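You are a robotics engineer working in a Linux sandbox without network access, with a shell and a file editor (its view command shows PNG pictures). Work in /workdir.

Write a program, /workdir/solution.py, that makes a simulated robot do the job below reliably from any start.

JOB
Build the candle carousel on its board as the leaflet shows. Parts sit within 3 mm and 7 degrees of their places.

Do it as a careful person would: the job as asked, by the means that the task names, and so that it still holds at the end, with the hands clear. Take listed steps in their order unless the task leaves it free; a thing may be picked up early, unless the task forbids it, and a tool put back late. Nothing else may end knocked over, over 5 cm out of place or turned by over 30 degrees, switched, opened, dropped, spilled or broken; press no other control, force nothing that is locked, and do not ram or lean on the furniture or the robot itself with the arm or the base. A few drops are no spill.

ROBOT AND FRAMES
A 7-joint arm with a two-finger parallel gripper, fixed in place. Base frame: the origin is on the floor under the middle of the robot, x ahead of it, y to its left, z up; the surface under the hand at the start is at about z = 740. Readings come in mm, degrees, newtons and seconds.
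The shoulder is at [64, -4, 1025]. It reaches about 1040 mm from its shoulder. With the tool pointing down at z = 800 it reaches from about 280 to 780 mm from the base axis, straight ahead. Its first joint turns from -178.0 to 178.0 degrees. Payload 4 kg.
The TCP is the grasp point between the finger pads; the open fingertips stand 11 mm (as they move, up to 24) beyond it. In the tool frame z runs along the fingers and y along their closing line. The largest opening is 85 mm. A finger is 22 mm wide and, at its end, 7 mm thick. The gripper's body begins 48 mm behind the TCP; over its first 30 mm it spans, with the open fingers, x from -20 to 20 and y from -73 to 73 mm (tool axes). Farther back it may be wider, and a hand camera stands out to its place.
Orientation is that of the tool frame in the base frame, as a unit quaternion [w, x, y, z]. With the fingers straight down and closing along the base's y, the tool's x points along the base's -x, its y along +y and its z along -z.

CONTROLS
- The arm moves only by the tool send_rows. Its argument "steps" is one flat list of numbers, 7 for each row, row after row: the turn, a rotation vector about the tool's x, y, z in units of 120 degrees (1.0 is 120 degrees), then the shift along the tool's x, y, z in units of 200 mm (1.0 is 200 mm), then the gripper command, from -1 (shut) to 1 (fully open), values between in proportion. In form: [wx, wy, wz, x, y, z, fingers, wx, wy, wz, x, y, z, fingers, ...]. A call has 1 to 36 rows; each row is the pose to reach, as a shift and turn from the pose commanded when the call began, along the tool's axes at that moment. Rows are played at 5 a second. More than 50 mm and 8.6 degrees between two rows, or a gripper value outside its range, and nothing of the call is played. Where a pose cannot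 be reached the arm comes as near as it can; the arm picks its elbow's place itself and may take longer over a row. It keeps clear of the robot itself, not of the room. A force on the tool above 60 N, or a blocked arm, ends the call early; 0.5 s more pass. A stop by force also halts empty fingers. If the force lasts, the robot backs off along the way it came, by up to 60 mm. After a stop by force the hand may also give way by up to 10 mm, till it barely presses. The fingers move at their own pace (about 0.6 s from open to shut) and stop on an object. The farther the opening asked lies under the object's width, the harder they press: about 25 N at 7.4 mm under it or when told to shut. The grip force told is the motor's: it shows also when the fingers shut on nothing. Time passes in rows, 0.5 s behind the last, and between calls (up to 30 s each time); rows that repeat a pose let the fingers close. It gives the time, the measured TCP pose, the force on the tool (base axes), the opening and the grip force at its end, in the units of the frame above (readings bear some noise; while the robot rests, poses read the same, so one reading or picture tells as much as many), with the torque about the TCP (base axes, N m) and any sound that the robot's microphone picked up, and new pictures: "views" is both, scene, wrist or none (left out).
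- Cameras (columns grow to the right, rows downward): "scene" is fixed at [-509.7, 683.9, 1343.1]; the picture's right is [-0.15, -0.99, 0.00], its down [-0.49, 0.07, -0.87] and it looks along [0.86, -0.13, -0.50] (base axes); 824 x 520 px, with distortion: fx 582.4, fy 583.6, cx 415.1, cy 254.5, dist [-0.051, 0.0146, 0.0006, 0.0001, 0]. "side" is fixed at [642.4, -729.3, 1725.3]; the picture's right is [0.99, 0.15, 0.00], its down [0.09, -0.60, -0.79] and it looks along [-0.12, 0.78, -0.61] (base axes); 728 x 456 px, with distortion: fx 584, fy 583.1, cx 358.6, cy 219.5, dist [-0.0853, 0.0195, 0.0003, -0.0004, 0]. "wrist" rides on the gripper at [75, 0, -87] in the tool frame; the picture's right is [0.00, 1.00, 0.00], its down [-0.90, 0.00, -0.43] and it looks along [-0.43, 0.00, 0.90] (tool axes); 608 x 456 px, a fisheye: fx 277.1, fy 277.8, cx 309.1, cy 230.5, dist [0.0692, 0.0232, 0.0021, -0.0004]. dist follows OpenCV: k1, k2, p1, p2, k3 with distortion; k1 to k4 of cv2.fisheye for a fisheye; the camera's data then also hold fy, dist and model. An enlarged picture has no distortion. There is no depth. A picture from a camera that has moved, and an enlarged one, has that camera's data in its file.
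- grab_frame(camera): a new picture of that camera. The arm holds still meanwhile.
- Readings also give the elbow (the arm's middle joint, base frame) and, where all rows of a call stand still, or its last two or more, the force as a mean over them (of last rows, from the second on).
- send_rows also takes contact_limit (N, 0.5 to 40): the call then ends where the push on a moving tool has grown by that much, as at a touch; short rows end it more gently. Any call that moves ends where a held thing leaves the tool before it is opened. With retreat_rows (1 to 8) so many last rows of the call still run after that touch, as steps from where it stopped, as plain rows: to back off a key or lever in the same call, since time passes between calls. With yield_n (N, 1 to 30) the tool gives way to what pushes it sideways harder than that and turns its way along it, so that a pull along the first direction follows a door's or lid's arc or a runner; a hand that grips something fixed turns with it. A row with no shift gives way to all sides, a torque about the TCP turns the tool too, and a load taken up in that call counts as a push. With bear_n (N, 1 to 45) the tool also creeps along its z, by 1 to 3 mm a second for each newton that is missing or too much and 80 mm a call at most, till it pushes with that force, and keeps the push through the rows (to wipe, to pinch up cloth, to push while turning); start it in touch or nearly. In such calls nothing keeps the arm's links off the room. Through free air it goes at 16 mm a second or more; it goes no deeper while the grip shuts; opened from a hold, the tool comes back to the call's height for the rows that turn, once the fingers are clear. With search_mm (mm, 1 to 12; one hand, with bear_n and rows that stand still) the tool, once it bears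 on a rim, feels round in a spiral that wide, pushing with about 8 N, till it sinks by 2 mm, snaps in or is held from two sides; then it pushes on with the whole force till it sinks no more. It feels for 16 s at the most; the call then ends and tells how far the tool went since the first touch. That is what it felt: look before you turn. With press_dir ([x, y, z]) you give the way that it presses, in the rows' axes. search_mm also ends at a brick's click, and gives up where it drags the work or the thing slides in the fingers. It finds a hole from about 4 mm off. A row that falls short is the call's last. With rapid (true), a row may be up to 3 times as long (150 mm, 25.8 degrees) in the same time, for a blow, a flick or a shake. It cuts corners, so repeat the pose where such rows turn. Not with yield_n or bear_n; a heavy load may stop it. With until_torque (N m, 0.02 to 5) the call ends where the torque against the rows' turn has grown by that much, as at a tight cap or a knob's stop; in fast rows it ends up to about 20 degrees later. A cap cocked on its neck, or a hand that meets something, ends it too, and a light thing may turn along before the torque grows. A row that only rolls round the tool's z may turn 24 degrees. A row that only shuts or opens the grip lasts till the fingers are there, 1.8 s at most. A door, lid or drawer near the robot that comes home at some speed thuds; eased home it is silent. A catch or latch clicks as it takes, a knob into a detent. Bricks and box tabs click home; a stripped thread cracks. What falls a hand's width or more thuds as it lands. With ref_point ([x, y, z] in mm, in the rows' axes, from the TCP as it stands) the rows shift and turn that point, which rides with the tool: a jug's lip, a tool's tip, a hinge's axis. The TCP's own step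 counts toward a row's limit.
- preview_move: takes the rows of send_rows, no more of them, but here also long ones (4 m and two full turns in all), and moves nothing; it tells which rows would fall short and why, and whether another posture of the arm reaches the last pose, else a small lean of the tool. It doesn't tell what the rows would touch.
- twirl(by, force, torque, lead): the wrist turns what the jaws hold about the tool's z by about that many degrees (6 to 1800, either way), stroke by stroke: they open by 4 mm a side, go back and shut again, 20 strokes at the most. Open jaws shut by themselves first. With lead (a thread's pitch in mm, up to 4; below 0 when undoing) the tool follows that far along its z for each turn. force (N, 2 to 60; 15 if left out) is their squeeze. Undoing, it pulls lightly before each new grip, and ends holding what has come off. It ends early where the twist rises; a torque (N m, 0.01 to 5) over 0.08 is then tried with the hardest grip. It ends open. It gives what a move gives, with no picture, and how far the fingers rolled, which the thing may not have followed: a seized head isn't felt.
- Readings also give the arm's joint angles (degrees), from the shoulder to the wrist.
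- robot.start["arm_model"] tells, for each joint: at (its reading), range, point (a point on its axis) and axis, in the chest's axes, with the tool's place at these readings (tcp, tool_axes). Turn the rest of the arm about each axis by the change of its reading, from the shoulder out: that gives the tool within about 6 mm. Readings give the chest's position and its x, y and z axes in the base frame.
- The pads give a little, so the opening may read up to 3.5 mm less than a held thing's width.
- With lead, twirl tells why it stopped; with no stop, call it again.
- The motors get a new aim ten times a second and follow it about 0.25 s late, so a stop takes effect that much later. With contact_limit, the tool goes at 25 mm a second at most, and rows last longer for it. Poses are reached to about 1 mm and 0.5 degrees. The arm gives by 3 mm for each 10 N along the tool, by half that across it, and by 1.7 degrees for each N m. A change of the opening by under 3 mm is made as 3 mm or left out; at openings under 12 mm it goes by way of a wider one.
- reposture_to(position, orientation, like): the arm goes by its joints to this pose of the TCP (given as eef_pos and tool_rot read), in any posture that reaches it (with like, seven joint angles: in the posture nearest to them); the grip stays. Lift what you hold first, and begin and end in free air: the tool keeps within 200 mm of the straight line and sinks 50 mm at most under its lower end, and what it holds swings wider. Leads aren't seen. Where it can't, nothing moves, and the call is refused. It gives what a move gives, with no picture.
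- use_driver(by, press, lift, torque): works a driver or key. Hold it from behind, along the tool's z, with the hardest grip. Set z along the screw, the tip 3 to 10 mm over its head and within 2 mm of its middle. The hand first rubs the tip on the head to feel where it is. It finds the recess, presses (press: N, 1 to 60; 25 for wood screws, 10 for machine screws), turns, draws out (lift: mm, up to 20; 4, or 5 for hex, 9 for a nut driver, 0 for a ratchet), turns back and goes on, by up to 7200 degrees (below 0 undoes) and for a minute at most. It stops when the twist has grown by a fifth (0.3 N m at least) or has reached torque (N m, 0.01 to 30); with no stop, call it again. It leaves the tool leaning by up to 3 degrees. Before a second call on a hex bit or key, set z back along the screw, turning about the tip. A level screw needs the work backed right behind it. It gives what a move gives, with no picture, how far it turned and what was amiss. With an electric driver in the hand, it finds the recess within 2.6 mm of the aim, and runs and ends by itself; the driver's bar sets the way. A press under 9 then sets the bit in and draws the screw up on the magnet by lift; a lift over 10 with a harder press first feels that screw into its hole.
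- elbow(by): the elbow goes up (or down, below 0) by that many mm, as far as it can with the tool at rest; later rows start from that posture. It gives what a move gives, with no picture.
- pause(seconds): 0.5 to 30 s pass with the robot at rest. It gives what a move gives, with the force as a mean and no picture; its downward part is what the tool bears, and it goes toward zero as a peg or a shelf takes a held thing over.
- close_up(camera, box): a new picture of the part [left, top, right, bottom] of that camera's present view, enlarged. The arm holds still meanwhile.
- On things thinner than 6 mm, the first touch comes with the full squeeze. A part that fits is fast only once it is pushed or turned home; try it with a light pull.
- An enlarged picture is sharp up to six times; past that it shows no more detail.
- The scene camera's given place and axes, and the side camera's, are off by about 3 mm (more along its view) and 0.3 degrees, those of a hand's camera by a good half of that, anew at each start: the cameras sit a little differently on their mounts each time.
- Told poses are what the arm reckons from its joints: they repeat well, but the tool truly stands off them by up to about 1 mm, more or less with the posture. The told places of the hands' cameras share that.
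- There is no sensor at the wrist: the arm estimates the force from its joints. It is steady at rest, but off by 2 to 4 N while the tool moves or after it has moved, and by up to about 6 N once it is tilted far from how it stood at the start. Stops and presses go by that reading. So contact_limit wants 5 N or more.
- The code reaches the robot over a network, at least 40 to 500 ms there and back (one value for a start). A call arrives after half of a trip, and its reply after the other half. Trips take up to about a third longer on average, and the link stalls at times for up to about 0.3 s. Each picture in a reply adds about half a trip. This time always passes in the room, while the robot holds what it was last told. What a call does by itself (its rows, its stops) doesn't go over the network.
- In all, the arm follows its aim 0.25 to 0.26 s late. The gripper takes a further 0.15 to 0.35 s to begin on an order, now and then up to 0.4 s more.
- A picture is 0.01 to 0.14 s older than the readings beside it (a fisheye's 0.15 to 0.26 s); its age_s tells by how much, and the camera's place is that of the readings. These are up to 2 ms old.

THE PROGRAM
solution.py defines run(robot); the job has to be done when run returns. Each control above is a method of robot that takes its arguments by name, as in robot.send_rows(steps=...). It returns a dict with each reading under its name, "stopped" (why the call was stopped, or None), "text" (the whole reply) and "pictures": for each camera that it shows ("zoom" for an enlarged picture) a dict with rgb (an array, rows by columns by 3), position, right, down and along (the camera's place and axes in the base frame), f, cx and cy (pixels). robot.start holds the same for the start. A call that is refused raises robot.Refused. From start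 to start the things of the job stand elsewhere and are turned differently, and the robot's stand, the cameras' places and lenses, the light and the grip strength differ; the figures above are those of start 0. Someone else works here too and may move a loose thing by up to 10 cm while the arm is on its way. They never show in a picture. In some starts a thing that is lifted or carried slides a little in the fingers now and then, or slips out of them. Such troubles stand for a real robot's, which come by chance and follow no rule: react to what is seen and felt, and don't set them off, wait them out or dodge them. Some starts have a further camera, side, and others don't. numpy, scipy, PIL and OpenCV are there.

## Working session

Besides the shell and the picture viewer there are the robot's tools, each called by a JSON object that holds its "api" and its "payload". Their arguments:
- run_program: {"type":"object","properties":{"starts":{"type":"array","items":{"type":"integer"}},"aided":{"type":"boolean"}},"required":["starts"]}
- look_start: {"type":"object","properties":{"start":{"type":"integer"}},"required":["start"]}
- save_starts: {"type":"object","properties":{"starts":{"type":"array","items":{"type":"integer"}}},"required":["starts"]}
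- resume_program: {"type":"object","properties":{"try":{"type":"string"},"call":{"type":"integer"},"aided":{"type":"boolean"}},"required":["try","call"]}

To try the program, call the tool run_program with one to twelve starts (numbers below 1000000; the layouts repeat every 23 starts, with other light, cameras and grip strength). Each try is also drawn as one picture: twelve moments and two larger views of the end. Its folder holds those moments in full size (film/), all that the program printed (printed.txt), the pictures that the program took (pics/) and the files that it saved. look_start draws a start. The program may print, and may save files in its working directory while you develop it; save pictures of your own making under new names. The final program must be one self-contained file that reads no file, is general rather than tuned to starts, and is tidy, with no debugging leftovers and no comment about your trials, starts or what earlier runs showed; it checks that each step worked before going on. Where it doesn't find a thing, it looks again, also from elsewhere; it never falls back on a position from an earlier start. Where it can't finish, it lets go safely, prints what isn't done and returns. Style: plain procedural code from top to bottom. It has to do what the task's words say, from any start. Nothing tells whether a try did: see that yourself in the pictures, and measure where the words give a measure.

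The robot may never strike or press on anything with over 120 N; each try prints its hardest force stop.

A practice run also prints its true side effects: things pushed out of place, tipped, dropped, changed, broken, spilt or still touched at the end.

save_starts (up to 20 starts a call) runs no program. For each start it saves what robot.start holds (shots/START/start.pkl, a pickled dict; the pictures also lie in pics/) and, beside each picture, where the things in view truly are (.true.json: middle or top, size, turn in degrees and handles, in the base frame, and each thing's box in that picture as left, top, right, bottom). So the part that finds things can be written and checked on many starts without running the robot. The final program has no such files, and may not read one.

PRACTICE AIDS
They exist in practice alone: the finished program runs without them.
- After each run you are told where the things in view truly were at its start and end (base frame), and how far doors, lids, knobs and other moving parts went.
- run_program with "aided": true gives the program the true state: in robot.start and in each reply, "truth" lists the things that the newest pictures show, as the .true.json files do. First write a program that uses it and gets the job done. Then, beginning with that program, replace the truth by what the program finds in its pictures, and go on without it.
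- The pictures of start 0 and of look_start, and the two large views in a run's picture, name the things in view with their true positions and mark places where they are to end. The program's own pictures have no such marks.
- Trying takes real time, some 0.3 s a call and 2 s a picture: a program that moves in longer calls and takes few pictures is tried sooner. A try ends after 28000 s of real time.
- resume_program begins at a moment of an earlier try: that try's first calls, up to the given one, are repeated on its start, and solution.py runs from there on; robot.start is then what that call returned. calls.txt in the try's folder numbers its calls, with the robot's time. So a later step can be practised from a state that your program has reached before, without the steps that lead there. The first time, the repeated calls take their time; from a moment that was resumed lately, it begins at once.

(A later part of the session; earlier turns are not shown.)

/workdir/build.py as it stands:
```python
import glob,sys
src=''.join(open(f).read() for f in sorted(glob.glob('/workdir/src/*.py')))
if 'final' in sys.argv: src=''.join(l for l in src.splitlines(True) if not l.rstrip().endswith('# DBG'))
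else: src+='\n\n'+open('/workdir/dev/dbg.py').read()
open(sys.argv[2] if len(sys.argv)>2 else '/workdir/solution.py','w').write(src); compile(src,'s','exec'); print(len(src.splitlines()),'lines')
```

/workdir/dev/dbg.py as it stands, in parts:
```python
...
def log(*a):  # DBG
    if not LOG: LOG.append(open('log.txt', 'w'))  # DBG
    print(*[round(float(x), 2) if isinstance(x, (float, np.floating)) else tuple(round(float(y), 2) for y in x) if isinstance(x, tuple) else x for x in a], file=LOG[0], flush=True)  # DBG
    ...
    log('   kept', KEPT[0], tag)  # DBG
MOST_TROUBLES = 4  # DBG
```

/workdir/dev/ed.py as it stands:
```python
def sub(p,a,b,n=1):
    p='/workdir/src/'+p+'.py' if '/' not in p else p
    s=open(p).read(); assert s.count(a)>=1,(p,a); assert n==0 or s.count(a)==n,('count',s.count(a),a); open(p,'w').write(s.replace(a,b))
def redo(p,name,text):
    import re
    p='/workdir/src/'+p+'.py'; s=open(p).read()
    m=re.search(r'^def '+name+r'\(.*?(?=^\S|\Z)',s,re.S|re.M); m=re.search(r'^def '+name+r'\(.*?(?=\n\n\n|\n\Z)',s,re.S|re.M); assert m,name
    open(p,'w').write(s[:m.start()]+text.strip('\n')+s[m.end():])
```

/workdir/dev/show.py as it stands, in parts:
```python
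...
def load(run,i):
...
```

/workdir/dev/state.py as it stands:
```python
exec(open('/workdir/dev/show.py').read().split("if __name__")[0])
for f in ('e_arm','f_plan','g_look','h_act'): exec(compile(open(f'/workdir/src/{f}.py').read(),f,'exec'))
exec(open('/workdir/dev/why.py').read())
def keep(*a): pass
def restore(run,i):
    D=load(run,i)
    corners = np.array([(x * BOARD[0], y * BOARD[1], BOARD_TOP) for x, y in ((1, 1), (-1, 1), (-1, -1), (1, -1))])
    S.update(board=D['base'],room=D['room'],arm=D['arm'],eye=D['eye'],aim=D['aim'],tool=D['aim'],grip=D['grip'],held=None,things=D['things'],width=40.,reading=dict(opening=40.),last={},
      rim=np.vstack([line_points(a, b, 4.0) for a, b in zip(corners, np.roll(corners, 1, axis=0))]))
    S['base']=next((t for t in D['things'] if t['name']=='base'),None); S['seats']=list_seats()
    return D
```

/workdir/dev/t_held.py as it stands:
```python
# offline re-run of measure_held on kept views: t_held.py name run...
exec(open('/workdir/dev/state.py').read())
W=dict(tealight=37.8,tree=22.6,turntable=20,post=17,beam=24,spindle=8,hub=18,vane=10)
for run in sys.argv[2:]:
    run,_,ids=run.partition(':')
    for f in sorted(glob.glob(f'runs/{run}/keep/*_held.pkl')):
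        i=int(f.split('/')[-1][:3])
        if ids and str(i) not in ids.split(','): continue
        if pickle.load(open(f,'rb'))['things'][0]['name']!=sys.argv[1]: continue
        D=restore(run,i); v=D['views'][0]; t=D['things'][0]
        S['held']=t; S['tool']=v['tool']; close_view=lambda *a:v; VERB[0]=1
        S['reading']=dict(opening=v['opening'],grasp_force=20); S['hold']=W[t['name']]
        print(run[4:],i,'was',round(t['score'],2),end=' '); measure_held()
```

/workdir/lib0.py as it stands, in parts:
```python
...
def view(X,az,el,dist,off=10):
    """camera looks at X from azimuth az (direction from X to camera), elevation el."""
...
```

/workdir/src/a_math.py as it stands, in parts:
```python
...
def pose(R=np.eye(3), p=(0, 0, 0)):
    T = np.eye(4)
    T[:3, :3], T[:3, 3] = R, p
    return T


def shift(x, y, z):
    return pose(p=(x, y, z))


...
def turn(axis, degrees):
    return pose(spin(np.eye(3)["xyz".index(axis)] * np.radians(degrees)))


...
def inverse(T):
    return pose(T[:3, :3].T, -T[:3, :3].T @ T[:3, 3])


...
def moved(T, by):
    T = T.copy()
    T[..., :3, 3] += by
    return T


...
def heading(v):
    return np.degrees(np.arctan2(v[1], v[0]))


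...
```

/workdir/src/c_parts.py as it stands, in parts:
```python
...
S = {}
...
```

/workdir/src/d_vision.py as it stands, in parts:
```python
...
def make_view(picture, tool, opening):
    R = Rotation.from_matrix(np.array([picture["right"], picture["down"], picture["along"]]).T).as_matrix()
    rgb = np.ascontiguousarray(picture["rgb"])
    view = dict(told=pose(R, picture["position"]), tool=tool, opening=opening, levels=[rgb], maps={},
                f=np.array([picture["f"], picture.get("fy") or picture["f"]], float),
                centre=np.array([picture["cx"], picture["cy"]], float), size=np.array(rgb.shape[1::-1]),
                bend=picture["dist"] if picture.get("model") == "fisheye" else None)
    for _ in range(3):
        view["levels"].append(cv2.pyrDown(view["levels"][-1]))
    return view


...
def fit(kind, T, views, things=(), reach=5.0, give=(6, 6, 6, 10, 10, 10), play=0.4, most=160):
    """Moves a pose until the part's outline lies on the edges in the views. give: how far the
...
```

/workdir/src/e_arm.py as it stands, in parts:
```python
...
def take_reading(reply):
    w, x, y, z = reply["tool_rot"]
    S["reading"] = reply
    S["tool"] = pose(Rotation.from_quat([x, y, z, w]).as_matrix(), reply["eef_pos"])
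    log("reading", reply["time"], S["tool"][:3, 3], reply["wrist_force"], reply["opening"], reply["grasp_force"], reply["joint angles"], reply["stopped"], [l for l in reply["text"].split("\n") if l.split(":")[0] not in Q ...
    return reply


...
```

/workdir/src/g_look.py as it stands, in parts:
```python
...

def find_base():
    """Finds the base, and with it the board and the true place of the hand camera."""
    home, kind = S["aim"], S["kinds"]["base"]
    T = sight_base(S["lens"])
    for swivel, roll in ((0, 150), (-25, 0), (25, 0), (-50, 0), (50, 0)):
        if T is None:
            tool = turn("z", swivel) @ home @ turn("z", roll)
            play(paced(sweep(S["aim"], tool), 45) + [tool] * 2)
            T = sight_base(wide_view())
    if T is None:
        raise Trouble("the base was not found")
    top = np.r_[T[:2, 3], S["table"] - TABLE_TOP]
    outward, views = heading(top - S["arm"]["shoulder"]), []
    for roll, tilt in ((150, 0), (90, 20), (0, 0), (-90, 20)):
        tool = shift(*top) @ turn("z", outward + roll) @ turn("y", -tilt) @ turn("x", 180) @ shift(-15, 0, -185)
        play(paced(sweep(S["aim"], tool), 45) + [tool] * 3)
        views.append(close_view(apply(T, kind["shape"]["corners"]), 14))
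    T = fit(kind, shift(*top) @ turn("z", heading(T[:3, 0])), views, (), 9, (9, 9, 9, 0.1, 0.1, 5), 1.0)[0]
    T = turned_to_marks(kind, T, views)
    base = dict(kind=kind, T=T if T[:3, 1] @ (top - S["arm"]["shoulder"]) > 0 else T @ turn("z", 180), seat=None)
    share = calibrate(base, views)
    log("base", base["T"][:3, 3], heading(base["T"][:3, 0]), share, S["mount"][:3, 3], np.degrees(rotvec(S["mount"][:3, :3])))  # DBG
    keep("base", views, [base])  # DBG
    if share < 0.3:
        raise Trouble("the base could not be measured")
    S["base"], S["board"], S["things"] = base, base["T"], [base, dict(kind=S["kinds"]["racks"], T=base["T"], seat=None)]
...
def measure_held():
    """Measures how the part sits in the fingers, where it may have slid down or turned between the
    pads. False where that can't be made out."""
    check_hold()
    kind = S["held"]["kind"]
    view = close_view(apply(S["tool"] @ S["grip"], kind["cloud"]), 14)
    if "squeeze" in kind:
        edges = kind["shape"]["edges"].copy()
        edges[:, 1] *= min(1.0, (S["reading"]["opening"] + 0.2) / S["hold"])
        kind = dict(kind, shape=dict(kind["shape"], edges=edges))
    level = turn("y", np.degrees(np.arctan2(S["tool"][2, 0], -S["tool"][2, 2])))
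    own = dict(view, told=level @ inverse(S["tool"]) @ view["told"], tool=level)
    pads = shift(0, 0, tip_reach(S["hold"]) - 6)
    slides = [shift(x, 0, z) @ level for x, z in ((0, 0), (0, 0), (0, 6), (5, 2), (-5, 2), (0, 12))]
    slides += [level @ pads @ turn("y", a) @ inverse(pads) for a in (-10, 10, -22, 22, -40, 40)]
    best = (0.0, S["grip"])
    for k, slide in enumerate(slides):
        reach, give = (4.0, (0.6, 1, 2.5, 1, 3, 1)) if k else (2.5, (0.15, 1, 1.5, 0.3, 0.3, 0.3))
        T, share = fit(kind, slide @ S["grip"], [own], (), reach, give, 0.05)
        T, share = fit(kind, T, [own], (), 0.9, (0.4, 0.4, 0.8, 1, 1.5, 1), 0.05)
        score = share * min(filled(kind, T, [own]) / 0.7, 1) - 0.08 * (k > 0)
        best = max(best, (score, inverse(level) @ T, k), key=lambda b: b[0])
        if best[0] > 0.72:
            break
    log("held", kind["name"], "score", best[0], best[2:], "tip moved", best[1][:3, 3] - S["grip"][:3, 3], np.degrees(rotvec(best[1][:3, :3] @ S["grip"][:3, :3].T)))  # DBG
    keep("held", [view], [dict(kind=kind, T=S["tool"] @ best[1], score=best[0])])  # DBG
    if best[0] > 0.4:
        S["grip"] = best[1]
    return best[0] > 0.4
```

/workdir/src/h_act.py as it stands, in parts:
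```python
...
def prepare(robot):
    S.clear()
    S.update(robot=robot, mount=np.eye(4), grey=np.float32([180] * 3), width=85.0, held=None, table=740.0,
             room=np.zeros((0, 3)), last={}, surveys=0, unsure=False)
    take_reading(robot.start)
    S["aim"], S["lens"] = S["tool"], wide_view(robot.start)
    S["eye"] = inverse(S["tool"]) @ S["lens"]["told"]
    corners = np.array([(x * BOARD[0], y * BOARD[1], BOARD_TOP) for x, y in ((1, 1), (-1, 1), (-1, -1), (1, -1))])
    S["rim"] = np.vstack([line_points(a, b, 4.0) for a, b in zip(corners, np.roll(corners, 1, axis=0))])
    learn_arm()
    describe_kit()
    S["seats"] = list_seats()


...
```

```bash
cd /workdir && cat > /tmp/t.py <<'E'
exec(open('/workdir/dev/state.py').read())
import json
fs=sorted(glob.glob('runs/009_start7/pics/*.json'))
n=0
for a,b in zip(fs,fs[1:]):
    if 'wrist' in a and 'zoom' in b and n<6:
        A,B=json.load(open(a)),json.load(open(b)); print(a[-16:],np.subtract(B['position'],A['position']),A['position']); n+=1
for run in ('009_start7','009_start5'):
  for f in sorted(glob.glob(f'runs/{run}/keep/*.pkl'))[:5]:
    D=pickle.load(open(f,'rb'))
    for v in D['views'][:7]:
        d=inverse(v['tool'])@v['told']; e=d[:3,3]-[75,0,-87]
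        print(f[-14:],'eye in tool',d[:3,3],'world',v['tool'][:3,:3]@e,'tool',v['tool'][:3,3].round(),'x',v['tool'][:3,0])
  print(D['eye'][:3,3])
E
python /tmp/t.py
```

```text
s/000_wrist.json [ 210.   -63.6 -137.5] [184.5, 378.3, 1180.5]
s/033_wrist.json [0. 0. 0.] [196.7, 518.5, 931.8]
s/035_wrist.json [0. 0. 0.] [96.0, 537.3, 932.4]
s/060_wrist.json [0. 0. 0.] [267.4, 473.1, 931.6]
s/063_wrist.json [0. 0. 0.] [166.2, 492.6, 931.8]
s/084_wrist.json [ 0.  -0.1  0. ] [379.1, 431.8, 932.4]
p/001_base.pkl eye in tool [ 75.92  -0.83 -87.79] world [-0.77 -0.97  0.79] tool [469. 328. 955.] x [-0.99 -0.16  0.  ]
p/001_base.pkl eye in tool [ 75.1   -1.09 -87.95] world [-0.69 -0.88  0.92] tool [504. 266. 938.] x [-0.6   0.72  0.35]
p/001_base.pkl eye in tool [ 74.13   0.07 -87.92] world [-0.63 -0.6   0.92] tool [443. 316. 955.] x [0.77 0.64 0.  ]
p/001_base.pkl eye in tool [ 75.12   0.78 -87.71] world [-0.68 -0.4   0.7 ] tool [406. 385. 939.] x [ 0.6  -0.73  0.34]
002_survey.pkl eye in tool [ 76.14   0.97 -87.88] world [-0.78 -1.16  1.03] tool [655.  51. 984.] x [ 0.17 -0.98  0.14]
002_survey.pkl eye in tool [ 75.91   0.94 -87.71] world [-0.78 -0.96  0.83] tool [528. 179. 984.] x [ 0.17 -0.98  0.14]
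002_survey.pkl eye in tool [ 75.88   1.04 -87.62] world [-0.88 -0.96  0.73] tool [400. 305. 984.] x [ 0.17 -0.98  0.14]
002_survey.pkl eye in tool [ 75.37   0.82 -87.7 ] world [-0.58 -0.64  0.74] tool [253. 425. 984.] x [ 0.49 -0.86  0.14]
002_survey.pkl eye in tool [ 74.85   1.47 -87.82] world [-1.15 -0.95  0.79] tool [109. 539. 985.] x [ 0.76 -0.64  0.14]
002_survey.pkl eye in tool [ 75.26   1.21 -88.1 ] world [-0.84 -1.22  0.73] tool [245. 649. 977.] x [ 0.74 -0.67  0.08]
002_survey.pkl eye in tool [ 75.05   1.23 -88.01] world [-1.08 -0.97  0.64] tool [344. 558. 965.] x [ 0.7  -0.65  0.28]
03_inspect.pkl eye in tool [ 73.73   0.77 -87.54] world [-0.85 -1.18  0.62] tool [114. 499. 856.] x [ 0.93  0.34 -0.13]
03_inspect.pkl eye in tool [ 74.04  -0.62 -87.97] world [-1.01 -0.88  0.66] tool [112. 468. 842.] x [0.14 0.99 0.09]
p/004_last.pkl eye in tool [ 74.09  -0.59 -87.79] world [-0.77 -0.77  0.78] tool [146. 520. 830.] x [0.21 0.98 0.  ]
p/005_held.pkl eye in tool [ 73.92  -0.7  -87.84] world [-0.91 -0.91  0.85] tool [146. 522. 815.] x [ 0.21  0.98 -0.  ]
[ 76.18  -0.85 -87.65]
p/001_base.pkl eye in tool [ 74.8    0.78 -87.75] world [0.62 0.52 0.75] tool [466. -48. 955.] x [-0.81  0.58 -0.  ]
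p/001_base.pkl eye in tool [ 76.09   0.64 -87.52] world [0.72 0.78 0.86] tool [ 446. -116.  939.] x [0.09 0.94 0.34]
p/001_base.pkl eye in tool [ 75.71  -0.15 -88.05] world [0.72 0.08 1.05] tool [439. -37. 955.] x [ 1.  -0.1  0. ]
p/001_base.pkl eye in tool [ 74.8   -0.76 -87.71] world [0.79 0.36 0.61] tool [462.  39. 939.] x [-0.09 -0.93  0.34]
002_survey.pkl eye in tool [ 74.45  -0.19 -87.78] world [0.63 0.27 0.7 ] tool [ 413. -390.  986.] x [-0.76 -0.64  0.14]
002_survey.pkl eye in tool [ 74.39  -0.26 -87.89] world [0.73 0.27 0.8 ] tool [ 413. -211.  986.] x [-0.76 -0.64  0.14]
002_survey.pkl eye in tool [ 74.3   -0.2  -87.77] world [0.75 0.36 0.67] tool [414. -30. 986.] x [-0.76 -0.64  0.14]
002_survey.pkl eye in tool [ 74.58  -0.78 -87.73] world [0.86 0.37 0.66] tool [378. 171. 986.] x [-0.17 -0.97  0.14]
002_survey.pkl eye in tool [ 74.55  -0.97 -87.81] world [0.86 0.72 0.74] tool [356. 351. 986.] x [ 0.17 -0.98  0.14]
002_survey.pkl eye in tool [ 74.78  -0.82 -87.24] world [0.76 0.08 0.45] tool [552. 327. 985.] x [-0.19 -0.98 -0.01]
002_survey.pkl eye in tool [ 74.51  -0.69 -87.46] world [0.65 0.47 0.54] tool [554. 194. 973.] x [-0.22 -0.96  0.18]
03_inspect.pkl eye in tool [ 74.87  -0.36 -87.79] world [0.56 0.04 0.68] tool [385. 213. 849.] x [-0.15 -0.99 -0.01]
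03_inspect.pkl eye in tool [ 75.35  -0.75 -87.42] world [0.71 0.26 0.53] tool [312. 242. 822.] x [ 0.45 -0.79  0.42]
p/004_last.pkl eye in tool [ 75.91  -0.4  -87.73] world [0.64 0.77 0.73] tool [353. 169. 830.] x [ 0.89  0.45 -0.  ]
p/005_held.pkl eye in tool [ 75.74  -0.09 -88.03] world [0.62 0.42 1.03] tool [354. 170. 815.] x [ 0.89  0.46 -0.  ]
[ 74.4   0.5 -87.5]
```

```bash
cd /workdir && python - <<'E'
exec(open('/workdir/dev/ed.py').read())
sub('e_arm','pose(Rotation.from_quat([x, y, z, w]).as_matrix(), reply["eef_pos"])','pose(Rotation.from_quat([x, y, z, w]).as_matrix(), S["offset"] + reply["eef_pos"])')
sub('h_act','room=np.zeros((0, 3)), last={}','offset=np.zeros(3), room=np.zeros((0, 3)), last={}')
sub('g_look','def find_base():','''def align_readings(views):
    """Finds the camera's told place on the tool, and by how much the tool's readings stand off the camera's."""
    A = np.vstack([np.c_[v["tool"][:3, :3], np.eye(3, 2)] for v in views])
    x = np.linalg.lstsq(A, np.concatenate([v["told"][:3, 3] - v["tool"][:3, 3] for v in views]), rcond=None)[0]
    turns = Rotation.from_matrix([v["tool"][:3, :3].T @ v["told"][:3, :3] for v in views])
    S["eye"], S["offset"] = pose(turns.mean().as_matrix(), x[:3]), np.r_[x[3:], 0]
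    S["aim"], S["tool"] = moved(S["aim"], S["offset"]), moved(S["tool"], S["offset"])
    log("eye", x)  # DBG


def find_base():''')
sub('g_look','''    T = fit(kind, shift(*top) @ turn("z", heading(T[:3, 0]))''','''    align_readings(views + [S["lens"]])
    T = fit(kind, shift(*top) @ turn("z", heading(T[:3, 0]))''')
sub('g_look','told=level @ inverse(S["tool"]) @ view["told"], tool=level)','told=level @ S["eye"], tool=level)')
sub('g_look','[dict(kind=kind, T=S["tool"] @ best[1], score=best[0])]','[dict(kind=kind, T=view["told"] @ inverse(S["eye"]) @ best[1], score=best[0])]')
sub('/workdir/dev/dbg.py','MOST_TROUBLES = 4','MOST_TROUBLES = 5')
E
python build.py
```

```text
1867 lines
```

{"api": "run_program", "payload": {"starts": [0,1,2,5]}}

```text
start 0: the program ran to its end; ended at 1714 s after 724 calls; force stops 0; side effects: carousel spindle is still touched; picture: runs/010_start0/film.png
truly, at the start (base frame, mm): carousel tealight middle [20.0, 592.0, 755.0], turned 35.0 degrees; carousel tealight middle [119.0, 520.0, 761.0], turned -148.0 degrees; carousel tealight middle [178.0, 492.0, 761.0], turned 131.0 degrees; carousel tealight middle [240.0, 417.0, 761.0], turned -67.0 degrees; carousel post middle [622.0, 396.0, 832.0], turned -45.0 degrees; carousel post middle [668.0, 350.0, 832.0], turned -45.0 degrees; carousel turntable middle [556.0, 130.0, 776.0], turned -70.0 degrees; little tree middle [749.0, 109.0, 751.0], turned 78.0 degrees; little tree middle [692.0, 484.0, 752.0], turned 138.0 degrees; little tree middle [675.0, 265.0, 770.0], turned -5.0 degrees; carousel beam middle [498.0, 251.0, 757.0], turned 45.0 degrees; carousel spindle middle [761.0, 321.0, 757.0], turned -158.0 degrees; carousel hub middle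 [295.0, 526.0, 778.0], turned 110.0 degrees; carousel vane middle [229.0, 740.0, 754.0], turned -18.0 degrees; carousel vane middle [168.0, 624.0, 763.0], turned 152.0 degrees; carousel vane middle [293.0, 680.0, 768.0], turned 45.0 degrees
truly, at the end (base frame, mm): carousel tealight middle [421.0, 364.0, 773.0], turned 12.0 degrees; carousel tealight middle [350.0, 436.0, 773.0], turned 124.0 degrees; carousel tealight middle [420.0, 506.0, 773.0], turned 138.0 degrees; carousel tealight middle [491.0, 436.0, 773.0], turned -51.0 degrees; carousel post middle [374.0, 482.0, 828.0], turned 48.0 degrees; carousel post middle [467.0, 388.0, 828.0], turned 54.0 degrees; carousel turntable middle [421.0, 435.0, 782.0], turned -38.0 degrees; little tree middle [451.0, 431.0, 813.0], turned 157.0 degrees; little tree middle [402.0, 411.0, 813.0], turned 111.0 degrees; little tree middle [409.0, 464.0, 813.0], turned 147.0 degrees; carousel beam middle [420.0, 435.0, 890.0], turned 135.0 degrees; carousel spindle middle [424.0, 430.0, 1002.0], turned -138.0 degrees; carousel hub middle [295.0, 526.0, 778.0], turned 110.0 degrees; carousel vane middle [229.0, 740.0, 754.0], turned -18.0 degrees; carousel vane middle [168.0, 624.0, 763.0], turned 152.0 degrees; carousel vane middle [293.0, 680.0, 768.0], turned 45.0 degrees
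At 948 s: the spindle does not go into its seat.
At 1157 s: the spindle does not go into its seat.
At 1319 s: the spindle does not go into its seat.
At 1540 s: the spindle does not go into its seat.
At 1714 s: the spindle does not go into its seat.
Not done: spindle, hub, vane, vane, vane, vane, vane, vane

start 1: the program ran to its end; ended at 1151 s after 463 calls; force stops 0; side effects: none; picture: runs/010_start1/film.png
truly, at the start (base frame, mm): carousel tealight middle [75.0, 448.0, 761.0], turned 62.0 degrees; carousel tealight middle [153.0, 505.0, 761.0], turned 92.0 degrees; carousel tealight middle [177.0, 291.0, 757.0], turned 8.0 degrees; carousel tealight middle [281.0, 238.0, 761.0], turned 120.0 degrees; carousel post middle [587.0, 290.0, 832.0], turned -45.0 degrees; carousel post middle [633.0, 244.0, 832.0], turned -45.0 degrees; carousel turntable middle [473.0, 32.0, 775.0], turned -118.0 degrees; little tree middle [686.0, 370.0, 752.0], turned 125.0 degrees; little tree middle [640.0, 147.0, 789.0], turned 55.0 degrees; little tree middle [625.0, 88.0, 789.0], turned -149.0 degrees; carousel beam middle [463.0, 145.0, 757.0], turned 45.0 degrees; carousel spindle middle [745.0, 325.0, 752.0], turned 129.0 degrees; carousel hub middle [252.0, 419.0, 778.0], turned -35.0 degrees; carousel vane middle [193.0, 639.0, 768.0], turned 45.0 degrees; carousel vane middle [225.0, 606.0, 768.0], turned 45.0 degrees; carousel vane middle [258.0, 573.0, 768.0], turned 45.0 degrees
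truly, at the end (base frame, mm): carousel tealight middle [386.0, 259.0, 773.0], turned -56.0 degrees; carousel tealight middle [385.0, 401.0, 773.0], turned 103.0 degrees; carousel tealight middle [456.0, 330.0, 773.0], turned -123.0 degrees; carousel tealight middle [314.0, 329.0, 773.0], turned 166.0 degrees; carousel post middle [338.0, 376.0, 828.0], turned -12.0 degrees; carousel post middle [432.0, 283.0, 828.0], turned -40.0 degrees; carousel turntable middle [385.0, 330.0, 782.0], turned -44.0 degrees; little tree middle [415.0, 323.0, 813.0], turned 91.0 degrees; little tree middle [364.0, 308.0, 813.0], turned 80.0 degrees; little tree middle [376.0, 359.0, 813.0], turned -87.0 degrees; carousel beam middle [385.0, 330.0, 890.0], turned 136.0 degrees; carousel spindle middle [124.0, 430.0, 761.0], turned -55.0 degrees; carousel hub middle [252.0, 419.0, 778.0], turned -35.0 degrees; carousel vane middle [193.0, 639.0, 768.0], turned 45.0 degrees; carousel vane middle [225.0, 606.0, 768.0], turned 45.0 degrees; carousel vane middle [258.0, 574.0, 768.0], turned 45.0 degrees
At 176 s: the hand was stopped on its way.
At 322 s: the hand was stopped on its way.
At 502 s: the tree is not where it was seen.
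At 1100 s: the spindle does not go into its seat.
At 1151 s: the hand was stopped on its way.
Not done: spindle, hub, vane, vane, vane, vane, vane, vane

start 2: the program ran to its end; ended at 1527 s after 656 calls; force stops 0; side effects: carousel spindle is still touched; picture: runs/010_start2/film.png
truly, at the start (base frame, mm): carousel tealight middle [280.0, 483.0, 756.0], turned 61.0 degrees; carousel tealight middle [635.0, 423.0, 755.0], turned 9.0 degrees; carousel tealight middle [309.0, 274.0, 761.0], turned 105.0 degrees; carousel tealight middle [307.0, 154.0, 761.0], turned -88.0 degrees; carousel post middle [570.0, -60.0, 832.0], turned -90.0 degrees; carousel post middle [570.0, -125.0, 832.0], turned -90.0 degrees; carousel turntable middle [431.0, -248.0, 776.0], turned -89.0 degrees; little tree middle [649.0, -210.0, 777.0], turned 118.0 degrees; little tree middle [338.0, -331.0, 751.0], turned -156.0 degrees; little tree middle [308.0, -197.0, 789.0], turned 86.0 degrees; carousel beam middle [343.0, -78.0, 757.0], turned -170.0 degrees; carousel spindle middle [522.0, -234.0, 769.0], turned 62.0 degrees; carousel hub middle [406.0, 266.0, 778.0], turned -153.0 degrees; carousel vane middle [538.0, 465.0, 768.0], turned 0.0 degrees; carousel vane middle [538.0, 419.0, 768.0], turned 0.0 degrees; carousel vane middle [433.0, 467.0, 755.0], turned 80.0 degrees
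truly, at the end (base frame, mm): carousel tealight middle [405.0, 60.0, 773.0], turned -46.0 degrees; carousel tealight middle [505.0, 160.0, 773.0], turned -125.0 degrees; carousel tealight middle [505.0, 60.0, 773.0], turned 109.0 degrees; carousel tealight middle [405.0, 160.0, 773.0], turned -83.0 degrees; carousel post middle [455.0, 176.0, 828.0], turned -56.0 degrees; carousel post middle [455.0, 44.0, 828.0], turned -82.0 degrees; carousel turntable middle [455.0, 110.0, 782.0], turned -92.0 degrees; little tree middle [471.0, 136.0, 813.0], turned -173.0 degrees; little tree middle [470.0, 83.0, 813.0], turned -80.0 degrees; little tree middle [424.0, 111.0, 813.0], turned 139.0 degrees; carousel beam middle [455.0, 110.0, 890.0], turned -90.0 degrees; carousel spindle middle [457.0, 106.0, 1001.0], turned 165.0 degrees; carousel hub middle [406.0, 266.0, 778.0], turned -153.0 degrees; carousel vane middle [538.0, 465.0, 768.0], turned 0.0 degrees; carousel vane middle [538.0, 419.0, 768.0], turned 0.0 degrees; carousel vane middle [433.0, 468.0, 754.0], turned 80.0 degrees
At 833 s: the spindle does not go into its seat.
At 1004 s: the spindle does not go into its seat.
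At 1207 s: the spindle does not go into its seat.
At 1367 s: the spindle does not go into its seat.
At 1527 s: the spindle does not go into its seat.
Not done: spindle, hub, vane, vane, vane, vane, vane, vane

start 5: the program ran to its end; ended at 1394 s after 634 calls; force stops 0; side effects: carousel spindle is still touched; picture: runs/010_start5/film.png
truly, at the start (base frame, mm): carousel tealight middle [385.0, 264.0, 761.0], turned -62.0 degrees; carousel tealight middle [277.0, 326.0, 755.0], turned -117.0 degrees; carousel tealight middle [319.0, -15.0, 761.0], turned -33.0 degrees; carousel tealight middle [352.0, 169.0, 761.0], turned -145.0 degrees; carousel post middle [570.0, -210.0, 832.0], turned -90.0 degrees; carousel post middle [570.0, -275.0, 832.0], turned -90.0 degrees; carousel turntable middle [354.0, -309.0, 776.0], turned 138.0 degrees; little tree middle [515.0, -367.0, 789.0], turned 155.0 degrees; little tree middle [613.0, -207.0, 789.0], turned 16.0 degrees; little tree middle [434.0, -312.0, 768.0], turned 111.0 degrees; carousel beam middle [380.0, -225.0, 757.0], turned 0.0 degrees; carousel spindle middle [461.0, -411.0, 764.0], turned 94.0 degrees; carousel hub middle [429.0, 187.0, 778.0], turned -169.0 degrees; carousel vane middle [538.0, 315.0, 768.0], turned 0.0 degrees; carousel vane middle [538.0, 269.0, 768.0], turned 0.0 degrees; carousel vane middle [538.0, 223.0, 768.0], turned 0.0 degrees
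truly, at the end (base frame, mm): carousel tealight middle [506.0, -89.0, 773.0], turned -149.0 degrees; carousel tealight middle [405.0, -89.0, 773.0], turned 136.0 degrees; carousel tealight middle [506.0, 11.0, 773.0], turned 7.0 degrees; carousel tealight middle [405.0, 11.0, 773.0], turned 145.0 degrees; carousel post middle [456.0, -106.0, 828.0], turned -89.0 degrees; carousel post middle [455.0, 27.0, 828.0], turned -54.0 degrees; carousel turntable middle [455.0, -39.0, 782.0], turned 147.0 degrees; little tree middle [425.0, -38.0, 813.0], turned -170.0 degrees; little tree middle [472.0, -13.0, 813.0], turned 59.0 degrees; little tree middle [469.0, -66.0, 813.0], turned -134.0 degrees; carousel beam middle [455.0, -39.0, 890.0], turned -90.0 degrees; carousel spindle middle [454.0, -36.0, 1001.0], turned 40.0 degrees; carousel hub middle [429.0, 187.0, 778.0], turned -169.0 degrees; carousel vane middle [538.0, 315.0, 768.0], turned 0.0 degrees; carousel vane middle [538.0, 269.0, 768.0], turned 0.0 degrees; carousel vane middle [538.0, 223.0, 768.0], turned 0.0 degrees
At 664 s: the spindle does not go into its seat.
At 870 s: the spindle does not go into its seat.
At 1050 s: the spindle does not go into its seat.
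At 1218 s: the spindle does not go into its seat.
At 1394 s: the spindle does not go into its seat.
Not done: spindle, hub, vane, vane, vane, vane, vane, vane
```

```bash
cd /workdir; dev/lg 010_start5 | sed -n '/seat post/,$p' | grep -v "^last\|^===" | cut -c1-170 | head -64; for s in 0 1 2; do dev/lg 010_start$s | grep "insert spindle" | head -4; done
```

```text
inspect post [170.09 115.05 62.35] tilt 0.13 score 0.85 0.9 moved 0.75 #52
plan post 0.54 (0.53, 0.01, 0.0) spare 10.0 tilts 0.13 0.02 tcp in part [-0. 0. 132.51]
held post score 0.89 (0.0,) tip moved [-0.18 -0.32 -0.39] [0.33 -0.14 0.03] #54
built base share 0.9 moved [-0.22 0.18 0.24] [0. -0. 0.05] yaw 0.03 at [-0.56 0.55 0. ] tilt 0.02 #55
held post score 0.8 (0.0,) tip moved [0.06 0.19 0.09] [-0.08 0.03 0.04] #56
insert post (0.0, 0.0) height 0.34 force [-1.5, 1.7, 9.6] side [0.3 -0.17]
seated post score 0.78 off 0.79 [-0.04 0.17 0.78] tilt 0.12 yaw -0.68 #57
inspect post [235.18 115. 62.34] tilt 0.13 score 0.8 0.89 moved 0.6 #58
plan post 0.55 (0.53, 0.01, 0.01) spare 10.0 tilts 0.13 0.02 tcp in part [-0. 0. 132.51]
held post score 0.89 (0.0,) tip moved [0. 0.52 -0.41] [-0.07 -0.01 -0.01] #60
built base share 0.87 moved [-0.12 0.27 -0.17] [0. -0. 0.01] yaw 0.03 at [-0.82 0.43 -0.17] tilt 0.02 #61
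held post score 0.86 (0.0,) tip moved [-0. -0.07 -0.04] [0.02 -0.06 -0.02] #62
insert post (0.0, 0.0) height 0.48 force [-0.1, 0.3, -0.7] side [1.09 -0.28]
seated post score 0.85 off 1.21 [0.1 -0.25 1.2 ] tilt 0.21 yaw -1.04 #63
inspect beam [185.17 -74.94 -12.2 ] tilt 0.36 score 0.97 0.98 moved 1.22 #64
plan beam 0.79 (0.4, 0.22, 0.17) spare 10.0 tilts 0.36 0.02 tcp in part [-0. 0. 27.71]
held beam score 0.8 (0.0,) tip moved [-0.07 0.21 0.63] [0.02 -0.15 0.04] #66
built base share 0.9 moved [-0.07 -0.36 0.06] [0. -0. 0.07] yaw 0.1 at [-0.46 0.36 -0.11] tilt 0.02 #67
held beam score 0.79 (0.0,) tip moved [-0.24 0.08 -0.74] [0. -0.54 -0.01] #68
insert beam (0.0, 0.0) height 0.41 force [-1.3, 0.1, 8.1] side [0.45 -0.32]
seated beam score 0.79 off 0.14 [-0.09 0.09 -0.11] tilt 0.35 yaw 0.07 #69
inspect spindle [370.8 6.34 -5.86] tilt 83.76 score 0.96 0.95 moved 1.09 #70
plan spindle 3.41 (0.25, 1.32, 1.84) spare 10.0 tilts 27.64 60.02 tcp in part [-15.06 0. 171.2 ]
held spindle score 0.94 (0.0,) tip moved [0.39 0.95 -0.41] [-0.15 0.11 0.24] #72
built beam share 0.91 moved [-0.19 -0.4 -0.58] [-0.02 -0. -0.01] yaw 0.09 at [-0.05 0.16 114.31] tilt 0.01 #73
held spindle score 0.86 (0.0,) tip moved [-0.16 -0.17 0.12] [0.06 -0.14 -0.1 ] #74
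insert spindle (0.0, 0.0) height 3.21 force [-2.9, -0.8, -1.0] side [0.2 0.2]
built beam share 0.91 moved [0.34 -0.3 -0.32] [-0.01 0. -0.08] yaw 0.01 at [0.25 0.5 113.99] tilt 0.02 #75
held spindle score 0.88 (0.0,) tip moved [0.1 0.14 -0.18] [-0.02 0.12 0.05] #76
insert spindle (0.0, 0.0) height 3.34 force [-1.5, 0.4, -1.7] side [0.05 1.48]
built beam share 0.93 moved [0.31 0.64 0.13] [-0. -0. 0.05] yaw 0.05 at [-0.4 0.82 114.12] tilt 0.02 #77
held spindle score 0.88 (0.0,) tip moved [-0.19 0.35 0.38] [-0.07 -0.27 0.14] #78
insert spindle (1.8, 0.0) height 111.17 force [-1.9, -1.0, -0.3] side [0.47 1.05]
built beam share 0.92 moved [-0.47 0.04 -0.31] [-0.01 -0. 0.07] yaw 0.12 at [-0.43 0.35 113.82] tilt 0.03 #79
held spindle score 0.89 (0.0,) tip moved [0.16 -0.6 -0.31] [0.12 0.22 -0.18] #80
insert spindle (-1.8, 0.0) height 3.34 force [-2.0, -0.3, -1.9] side [0.33 2.46]
built beam share 0.92 moved [-0.73 0.34 -0.19] [-0. -0. -0.02] yaw 0.1 at [-0.77 -0.38 113.62] tilt 0.03 #81
held spindle score 0.88 (0.0,) tip moved [0.03 -0.15 -0.19] [0.04 0.11 -0.07] #82
insert spindle (0.0, 1.8) height 3.62 force [-1.9, -1.3, -1.9] side [1.31 0.41]
built beam share 0.92 moved [-0.24 0.46 -0.01] [-0. 0. 0.01] yaw 0.11 at [-1.23 -0.62 113.61] tilt 0.03 #83
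held spindle score 0.89 (0.0,) tip moved [0.04 0. -0.07] [-0. 0.04 0. ] #84
insert spindle (0.0, -1.8) height 3.76 force [-2.2, -1.4, 0.0] side [-0.13 1.42]
TROUBLE the spindle does not go into its seat
held spindle score 0.96 (0.0,) tip moved [1.06 0.06 -1.69] [-0.01 1.16 0.01] #85
laid spindle -0.14
inspect spindle [14.44 141.66 -5.91] tilt 83.74 score 0.92 0.94 moved 2.49 #86
plan spindle 2.52 (0.42, 1.01, 1.09) spare 10.0 tilts 38.74 44.97 tcp in part [-13.69 0. 176.19]
held spindle score 0.96 (0.0,) tip moved [-0.15 0.82 0.31] [-0.11 -0.02 0.12] #88
built beam share 0.9 moved [1.08 -0.34 0.07] [0.01 -0. -0.03] yaw 0.08 at [-0.89 0.46 113.69] tilt 0.03 #89
held spindle score 0.82 (0.0,) tip moved [-0.29 0.16 0.2 ] [-0.04 -0.25 0.04] #90
insert spindle (0.0, 0.0) height 3.78 force [-3.1, -1.4, -1.0] side [-0.22 -0.24]
built beam share 0.89 moved [0.08 0.05 0.19] [0.01 -0. -0.01] yaw 0.07 at [-0.94 0.54 113.88] tilt 0.02 #91
held spindle score 0.84 (0.0,) tip moved [-0.1 -0.75 0.02] [0.18 -0.08 -0.18] #92
insert spindle (0.0, 0.0) height 3.84 force [-3.9, -0.1, 11.9] side [1.85 0.4 ]
built beam share 0.91 moved [0.47 -0.52 0.35] [-0.01 0. 0.09] yaw 0.16 at [-0.41 1.01 114.23] tilt 0.03 #93
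held spindle score 0.77 (0.0,) tip moved [0.11 0.31 -0.16] [-0.07 0.13 0.07] #94
insert spindle (1.8, 0.0) height 3.41 force [-2.4, 0.8, 2.6] side [0.42 0.31]
built beam share 0.87 moved [-1.01 -0.01 0.03] [0.01 -0. -0.03] yaw 0.13 at [-0.41 0.01 114.26] tilt 0.02 #95
held spindle score 0.84 (0.0,) tip moved [0.58 -0.76 -0.22] [0.19 0.33 -0.2 ] #96
insert spindle (-1.8, 0.0) height 2.96 force [-1.4, -1.0, -1.1] side [1.45 2.79]
built beam share 0.92 moved [0.86 -0.29 0.21] [-0.01 0. 0.04] yaw 0.17 at [-0.12 0.87 114.47] tilt 0.03 #97
held spindle score 0.78 (0.0,) tip moved [-0.03 0.72 -0.13] [-0.2 0.04 0.2 ] #98
insert spindle (0.0, 1.8) height 3.02 force [0.6, -0.9, 2.7] side [-0.58 -0.08]
built beam share 0.88 moved [-0.2 0.29 0.1 ] [0.01 -0. -0.12] yaw 0.05 at [-0.42 0.67 114.57] tilt 0.03 #99
insert spindle (0.0, 0.0) height 2.74 force [-2.8, 0.8, 9.4] side [1.33 0.72]
insert spindle (0.0, 0.0) height 2.47 force [2.0, 0.7, 11.1] side [0.56 1.22]
insert spindle (1.8, 0.0) height 2.66 force [1.1, 0.7, 11.8] side [2.06 0.75]
insert spindle (-1.8, 0.0) height 2.44 force [-2.8, 0.2, 10.1] side [1.9 0.79]
insert spindle (0.0, 0.0) height 110.81 force [-0.1, 0.3, 0.6] side [-0.02 0.18]
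insert spindle (0.0, 0.0) height 3.04 force [-0.7, -0.1, 12.5] side [0.97 -0.44]
insert spindle (1.8, 0.0) height 3.33 force [-0.3, 0.8, 1.7] side [-0.17 0.83]
insert spindle (-1.8, 0.0) height 2.89 force [-0.7, 0.3, 1.4] side [0.63 -0.61]
insert spindle (0.0, 0.0) height 2.46 force [1.4, -0.3, 1.1] side [0.43 0.15]
insert spindle (0.0, 0.0) height 2.79 force [1.2, -1.1, 0.0] side [1.99 -0.22]
insert spindle (1.8, 0.0) height 2.99 force [-0.2, -2.0, 1.2] side [1.54 0.05]
insert spindle (-1.8, 0.0) height 107.77 force [0.5, -0.5, -0.1] side [1.22 -1.33]
```

```bash
cd /workdir && dev/lg 010_start1 | grep "^held\|TROUBLE\|^insert\|^laid\|not in\|^seated\|^plan" | sed 's/tcp in part//; s/score //; s/tip moved //' | cut -c1-120 | awk '!/^plan/ || /spindle|tree/' | head -90; grep -h "^reading" runs/010_start1/log.txt | grep -v "None \[\]" | sed 's/^reading \([0-9.]*\).*\] \([0-9.]* [0-9.]*\) \[[^]]*\]/\1 \2/' | grep -v "contact\|out of reach" | cut -c1-250 | head
```

```text
held tealight 0.9 (0.0,) [-0.1 -0.14 -0.19] [0.1 -0.42 -0.05] #5
held tealight 0.9 (0.0,) [-0.04 0.09 0.07] [-0.14 -0.1 0.08] #7
insert tealight (0.0, 0.0) height -2.14 force [-0.1, -0.3, 3.9] side [0.62 0.86]
seated tealight 0.93 off 1.39 [-0.91 0.91 0.67] tilt 0.51 yaw -0.05 #8
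held tealight 0.9 (0.0,) [-0.01 -0.03 0.21] [-0.06 0.13 -0. ] #11
TROUBLE the hand was stopped on its way
seated tealight 0.83 off 0.61 [-0.82 0.12 0.18] tilt 1.69 yaw -0.44 #13
held tealight 0.9 (0.0,) [0.05 -0.11 0.25] [0.16 -0.2 0. ] #16
held tealight 0.91 (0.0,) [0.06 -0.02 -0.06] [0.08 0.01 0. ] #18
insert tealight (0.0, 0.0) height -0.62 force [-2.6, -0.5, 5.6] side [0.37 0.56]
seated tealight 0.93 off 0.25 [-0.08 0.11 -0.18] tilt 0.2 yaw 0.01 #19
not in its place beam [185.51 -75.14 -12.56]
held tealight 0.91 (0.0,) [-0.01 -0.04 0.61] [-0.15 -0.15 0.01] #22
held tealight 0.91 (0.0,) [0. 0.02 0.02] [-0.12 0.04 -0. ] #24
insert tealight (0.0, 0.0) height -1.73 force [-0.1, 0.7, 4.4] side [0.22 -0.06]
seated tealight 0.93 off 0.46 [0.43 0.02 0.19] tilt 0.27 yaw 0.04 #25
held tealight 0.91 (0.0,) [-0.04 -0.07 0.32] [-0.06 0.18 -0. ] #29
TROUBLE the hand was stopped on its way
seated tealight 0.84 off 0.45 [-0.61 0.14 0.13] tilt 1.41 yaw -0.54 #31
seated tealight 0.95 off 0.25 [-0.02 0.39 -0.16] tilt 1.37 yaw 0.05 #32
seated tealight 0.93 off 0.27 [0.08 0.34 0.13] tilt 0.92 yaw -0.29 #33
held tealight 0.91 (0.0,) [0.07 -0.09 -0.07] [0.08 0.2 -0. ] #37
held tealight 0.91 (0.0,) [0.05 -0. -0.05] [-0.01 0.06 0. ] #39
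insert tealight (0.0, 0.0) height -2.05 force [-1.8, 0.5, 5.5] side [0.87 0.63]
seated tealight 0.93 off 0.36 [-0.28 0.12 0.21] tilt 0.25 yaw -0.03 #40
held turntable 0.84 (0.0,) [0.25 -0.04 0.29] [-0.04 0.14 0.07] #43
held turntable 0.93 (0.0,) [0.02 -0.08 -0.18] [0.17 -0.11 0.07] #45
insert turntable (0.0, 0.0) height 0.05 force [-4.4, -1.0, 9.2] side [0.53 0.64]
seated turntable 0.95 off 0.59 [0.05 0.45 0.43] tilt 0.1 yaw 0.3 #47
plan tree 4.93 (0.76, 0.05, 4.12) spare 10.0 tilts 8.53 8.53  [17.88 0. 31.71]
held tree 0.73 (0.0,) [0.1 -0.06 -0.02] [-0.01 -0.39 0.03] #50
held tree 0.81 (0.0,) [-0.33 -0.01 0.75] [-0.01 1.47 0.04] #51
laid tree 10.83
TROUBLE the tree is not where it was seen
plan tree 2.68 (0.76, 0.87, 1.06) spare 10.0 tilts 33.94 44.99  [-11.86 0. 48.36]
held tree 0.88 (0.0,) [-0.39 -0.2 0.43] [0.12 0.01 -0.12] #56
held tree 0.76 (0.0,) [0. 0.05 -0.02] [-0.05 0.04 0.05] #58
insert tree (0.0, 0.0) height -1.89 force [1.3, 1.5, 5.1] side [1.08 -0.12]
seated tree 0.66 off 1.26 [2.01 -0.34 -1.19] tilt 3.4 yaw -0.15 #59
plan tree 0.89 (0.76, 0.01, 0.12) spare 10.0 tilts 0.04 0.08  [-0. 0. 55.59]
held tree 0.86 (0.0,) [-0.11 -0.39 0.04] [0.63 -0.15 0. ] #62
held tree 0.89 (0.0,) [0.14 0.36 3.9 ] [-0.67 0.05 -0. ] #64
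insert tree (0.0, 0.0) height -2.39 force [-0.1, 0.8, 4.9] side [0.38 0.56]
seated tree 0.72 off 0.34 [-0.61 -0.17 -0.04] tilt 0.78 yaw 0.0 #65
plan tree 0.77 (0.76, 0.01, 0.0) spare 10.0 tilts 0.07 0.35  [-0. 0. 55.59]
held tree 0.87 (0.0,) [0.39 -0.41 0.44] [0.71 0.42 -0.01] #68
held tree 0.92 (0.0,) [-0.05 -0.09 -0.06] [0.07 -0.09 -0.01] #70
insert tree (0.0, 0.0) height -2.79 force [-1.3, -0.7, 3.9] side [-0.07 -0.34]
seated tree 0.65 off 0.53 [0.29 -0.29 -0.37] tilt 1.11 yaw 0.0 #71
held post 0.89 (0.0,) [0.1 0.36 0.62] [-0.2 0.05 0.01] #74
held post 0.73 (0.0,) [0.02 0.4 0.06] [-0.17 0.03 -0.03] #76
insert post (0.0, 0.0) height -0.08 force [-0.7, 0.3, 7.9] side [1.14 0.36]
seated post 0.78 off 0.18 [0.36 -0.13 0.01] tilt 0.17 yaw 0.54 #77
held post 0.88 (0.0,) [-0.19 0.41 0.45] [-0.23 -0.15 0. ] #80
held post 0.8 (0.0,) [-0.06 -0.03 -0.04] [-0.03 -0.11 0.02] #82
insert post (0.0, 0.0) height 0.13 force [-1.1, -0.3, 8.8] side [0.49 0.34]
seated post 0.81 off 1.23 [0.19 -0.24 1.21] tilt 0.39 yaw 0.02 #83
held beam 0.82 (0.0,) [0.22 -0.19 0.74] [-0.01 -0.11 -0.22] #87
held beam 0.59 (0.0,) [0.04 -0.02 -1.36] [0. -0.64 0. ] #89
insert beam (0.0, 0.0) height 0.64 force [-0.2, 0.1, 8.3] side [0.72 0.6 ]
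seated beam 0.73 off 0.67 [0.43 0.48 -0.21] tilt 0.1 yaw -0.04 #90
plan spindle 4.14 (0.46, 0.69, 2.99) spare 10.0 tilts 36.79 21.56  [15.88 0. 163.42]
held spindle 0.24 (9.0,) [-5.17 0.78 64.5 ] [-0. 22.67 0.01] #93
held spindle 0.13 (7.0,) [-5.68 0.01 29.18] [0. 10.04 -0.01] #94
laid spindle 0.22
plan spindle 2.55 (0.42, 1.02, 1.1) spare 10.0 tilts 38.77 44.99  [-13.69 0. 176.19]
held spindle 0.85 (0.0,) [-1.48 1.49 1.41] [-0.41 0.06 0.42] #97
held spindle 0.77 (0.0,) [-2.31 -0.68 0.74] [0.2 -1.42 -0.2 ] #99
insert spindle (0.0, 0.0) height 110.81 force [-0.1, 0.3, 0.6] side [-0.02 0.18]
held spindle 0.81 (0.0,) [-1.53 0.11 0.92] [-0.05 -1.1 0.05] #101
insert spindle (0.0, 0.0) height 3.04 force [-0.7, -0.1, 12.5] side [0.97 -0.44]
held spindle 0.79 (0.0,) [-0.58 0.54 0.19] [-0.13 -0.32 0.13] #103
insert spindle (1.8, 0.0) height 3.33 force [-0.3, 0.8, 1.7] side [-0.17 0.83]
held spindle 0.78 (0.0,) [0.74 -0.66 -0.25] [0.18 0.45 -0.16] #105
insert spindle (-1.8, 0.0) height 2.89 force [-0.7, 0.3, 1.4] side [0.63 -0.61]
held spindle 0.78 (0.0,) [-0.87 -1.49 0.38] [0.36 -0.53 -0.33] #107
insert spindle (0.0, 1.8) height 2.99 force [-0.5, 0.8, 1.1] side [-0.69 -0.67]
held spindle 0.77 (0.0,) [-0.13 0.37 0.03] [-0.06 -0.05 0.06] #109
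insert spindle (0.0, -1.8) height 3.5 force [-1.2, 2.6, 1.3] side [0.56 0.71]
TROUBLE the spindle does not go into its seat
held spindle 0.85 (0.0,) [0.48 0.37 -0.34] [-0.06 0.27 0.06] #110
laid spindle 0.7
plan spindle 2.53 (0.42, 1.01, 1.1) spare 10.0 tilts 38.46 44.98  [-13.69 0. 176.19]
held spindle 0.97 (0.0,) [-0.12 1.1 0.36] [-0.29 0.21 0.29] #113
TROUBLE the hand was stopped on its way
176.4 35.3 0.1 stopped in row 6: the held thing left the tool; the commanded pose is now the measured one ['stopped in row 6: the held thing left the tool; the commanded pose is now the measured one']
321.8 35.3 0.0 stopped in row 4: the held thing left the tool; the commanded pose is now the measured one ['stopped in row 4: the held thing left the tool; the commanded pose is now the measured one']
489.6 22.3 30.8 stopped in row 5: the force on the tool changed by as much as was asked; the commanded pose now lies on the row's line, as far along as the tool got ["stopped in row 5: the force on the tool changed by as much as was asked; the comman
932.8 7.9 31.0 stopped in row 3: the force on the tool changed by as much as was asked; the commanded pose now lies on the row's line, as far along as the tool got ["stopped in row 3: the force on the tool changed by as much as was asked; the command
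994.5 7.9 31.2 stopped in row 25: the force on the tool changed by as much as was asked; the commanded pose now lies on the row's line, as far along as the tool got ["stopped in row 25: the force on the tool changed by as much as was asked; the comma
1031.8 7.9 30.1 stopped in row 25: the force on the tool changed by as much as was asked; the commanded pose now lies on the row's line, as far along as the tool got ["stopped in row 25: the force on the tool changed by as much as was asked; the comm
1066.7 7.9 30.8 stopped in row 25: the force on the tool changed by as much as was asked; the commanded pose now lies on the row's line, as far along as the tool got ["stopped in row 25: the force on the tool changed by as much as was asked; the comm
1093.7 7.9 30.9 stopped in row 25: the force on the tool changed by as much as was asked; the commanded pose now lies on the row's line, as far along as the tool got ["stopped in row 25: the force on the tool changed by as much as was asked; the comm
1150.8 0.0 24.9 stopped in row 4: the held thing left the tool; the commanded pose is now the measured one ['stopped in row 4: the held thing left the tool; the commanded pose is now the measured one']
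```

```bash
cd /workdir && python dev/show.py 010_start1 92 93 94 99 51 52 c=4 f=0.72; grep -A12 "kept 51 " runs/010_start1/log.txt | cut -c1-130
```

```text
   kept 51 held
reading 487.7 [481.89 173.25 793.8 ] [-2.9, 1.1, 7.6] 22.3 31.0 [35.5, 38.2, 12.4, 106.9, -0.4, 33.0, -70.6] None []
   aim error [ 0.7 -0.5  3.1] 0.16 8 {}
   lined up [ 0.56 -0.16]
reading 489.6 [481.79 173.35 793.6 ] [-1.1, 2.0, 1.3] 22.3 30.8 [35.4, 38.2, 12.3, 106.9, -0.5, 32.9, -70.4] stopped in row 5: the
   aim error [ 0.6 -0.4 14.4] 0.08 10 {'contact_limit': 6.0}
laid tree 10.83
reading 491.5 [481.49 173.55 793.6 ] [-1.3, 2.1, 0.9] 32.4 0.1 [35.5, 38.2, 12.3, 106.9, -0.5, 32.9, -70.4] None []
   aim error [ 0.3 -0.2  2.9] 0.08 3 {}
reading 494.0 [476.89 178.05 838.1 ] [0.7, 1.4, -0.9] 32.4 0.0 [37.0, 33.1, 13.2, 105.4, 0.2, 39.6, -71.0] None []
   aim error [-0.   0.2  2.8] 0.08 8 {}
=== seat tree go 2 t 494.0 cpu 63.03
travel [476.9  177.89 835.27] [429.57 221.13 868.47] 835.27 [ 43.08  34.72   0.    97.46  20.18  59.54 -74.  ]
```

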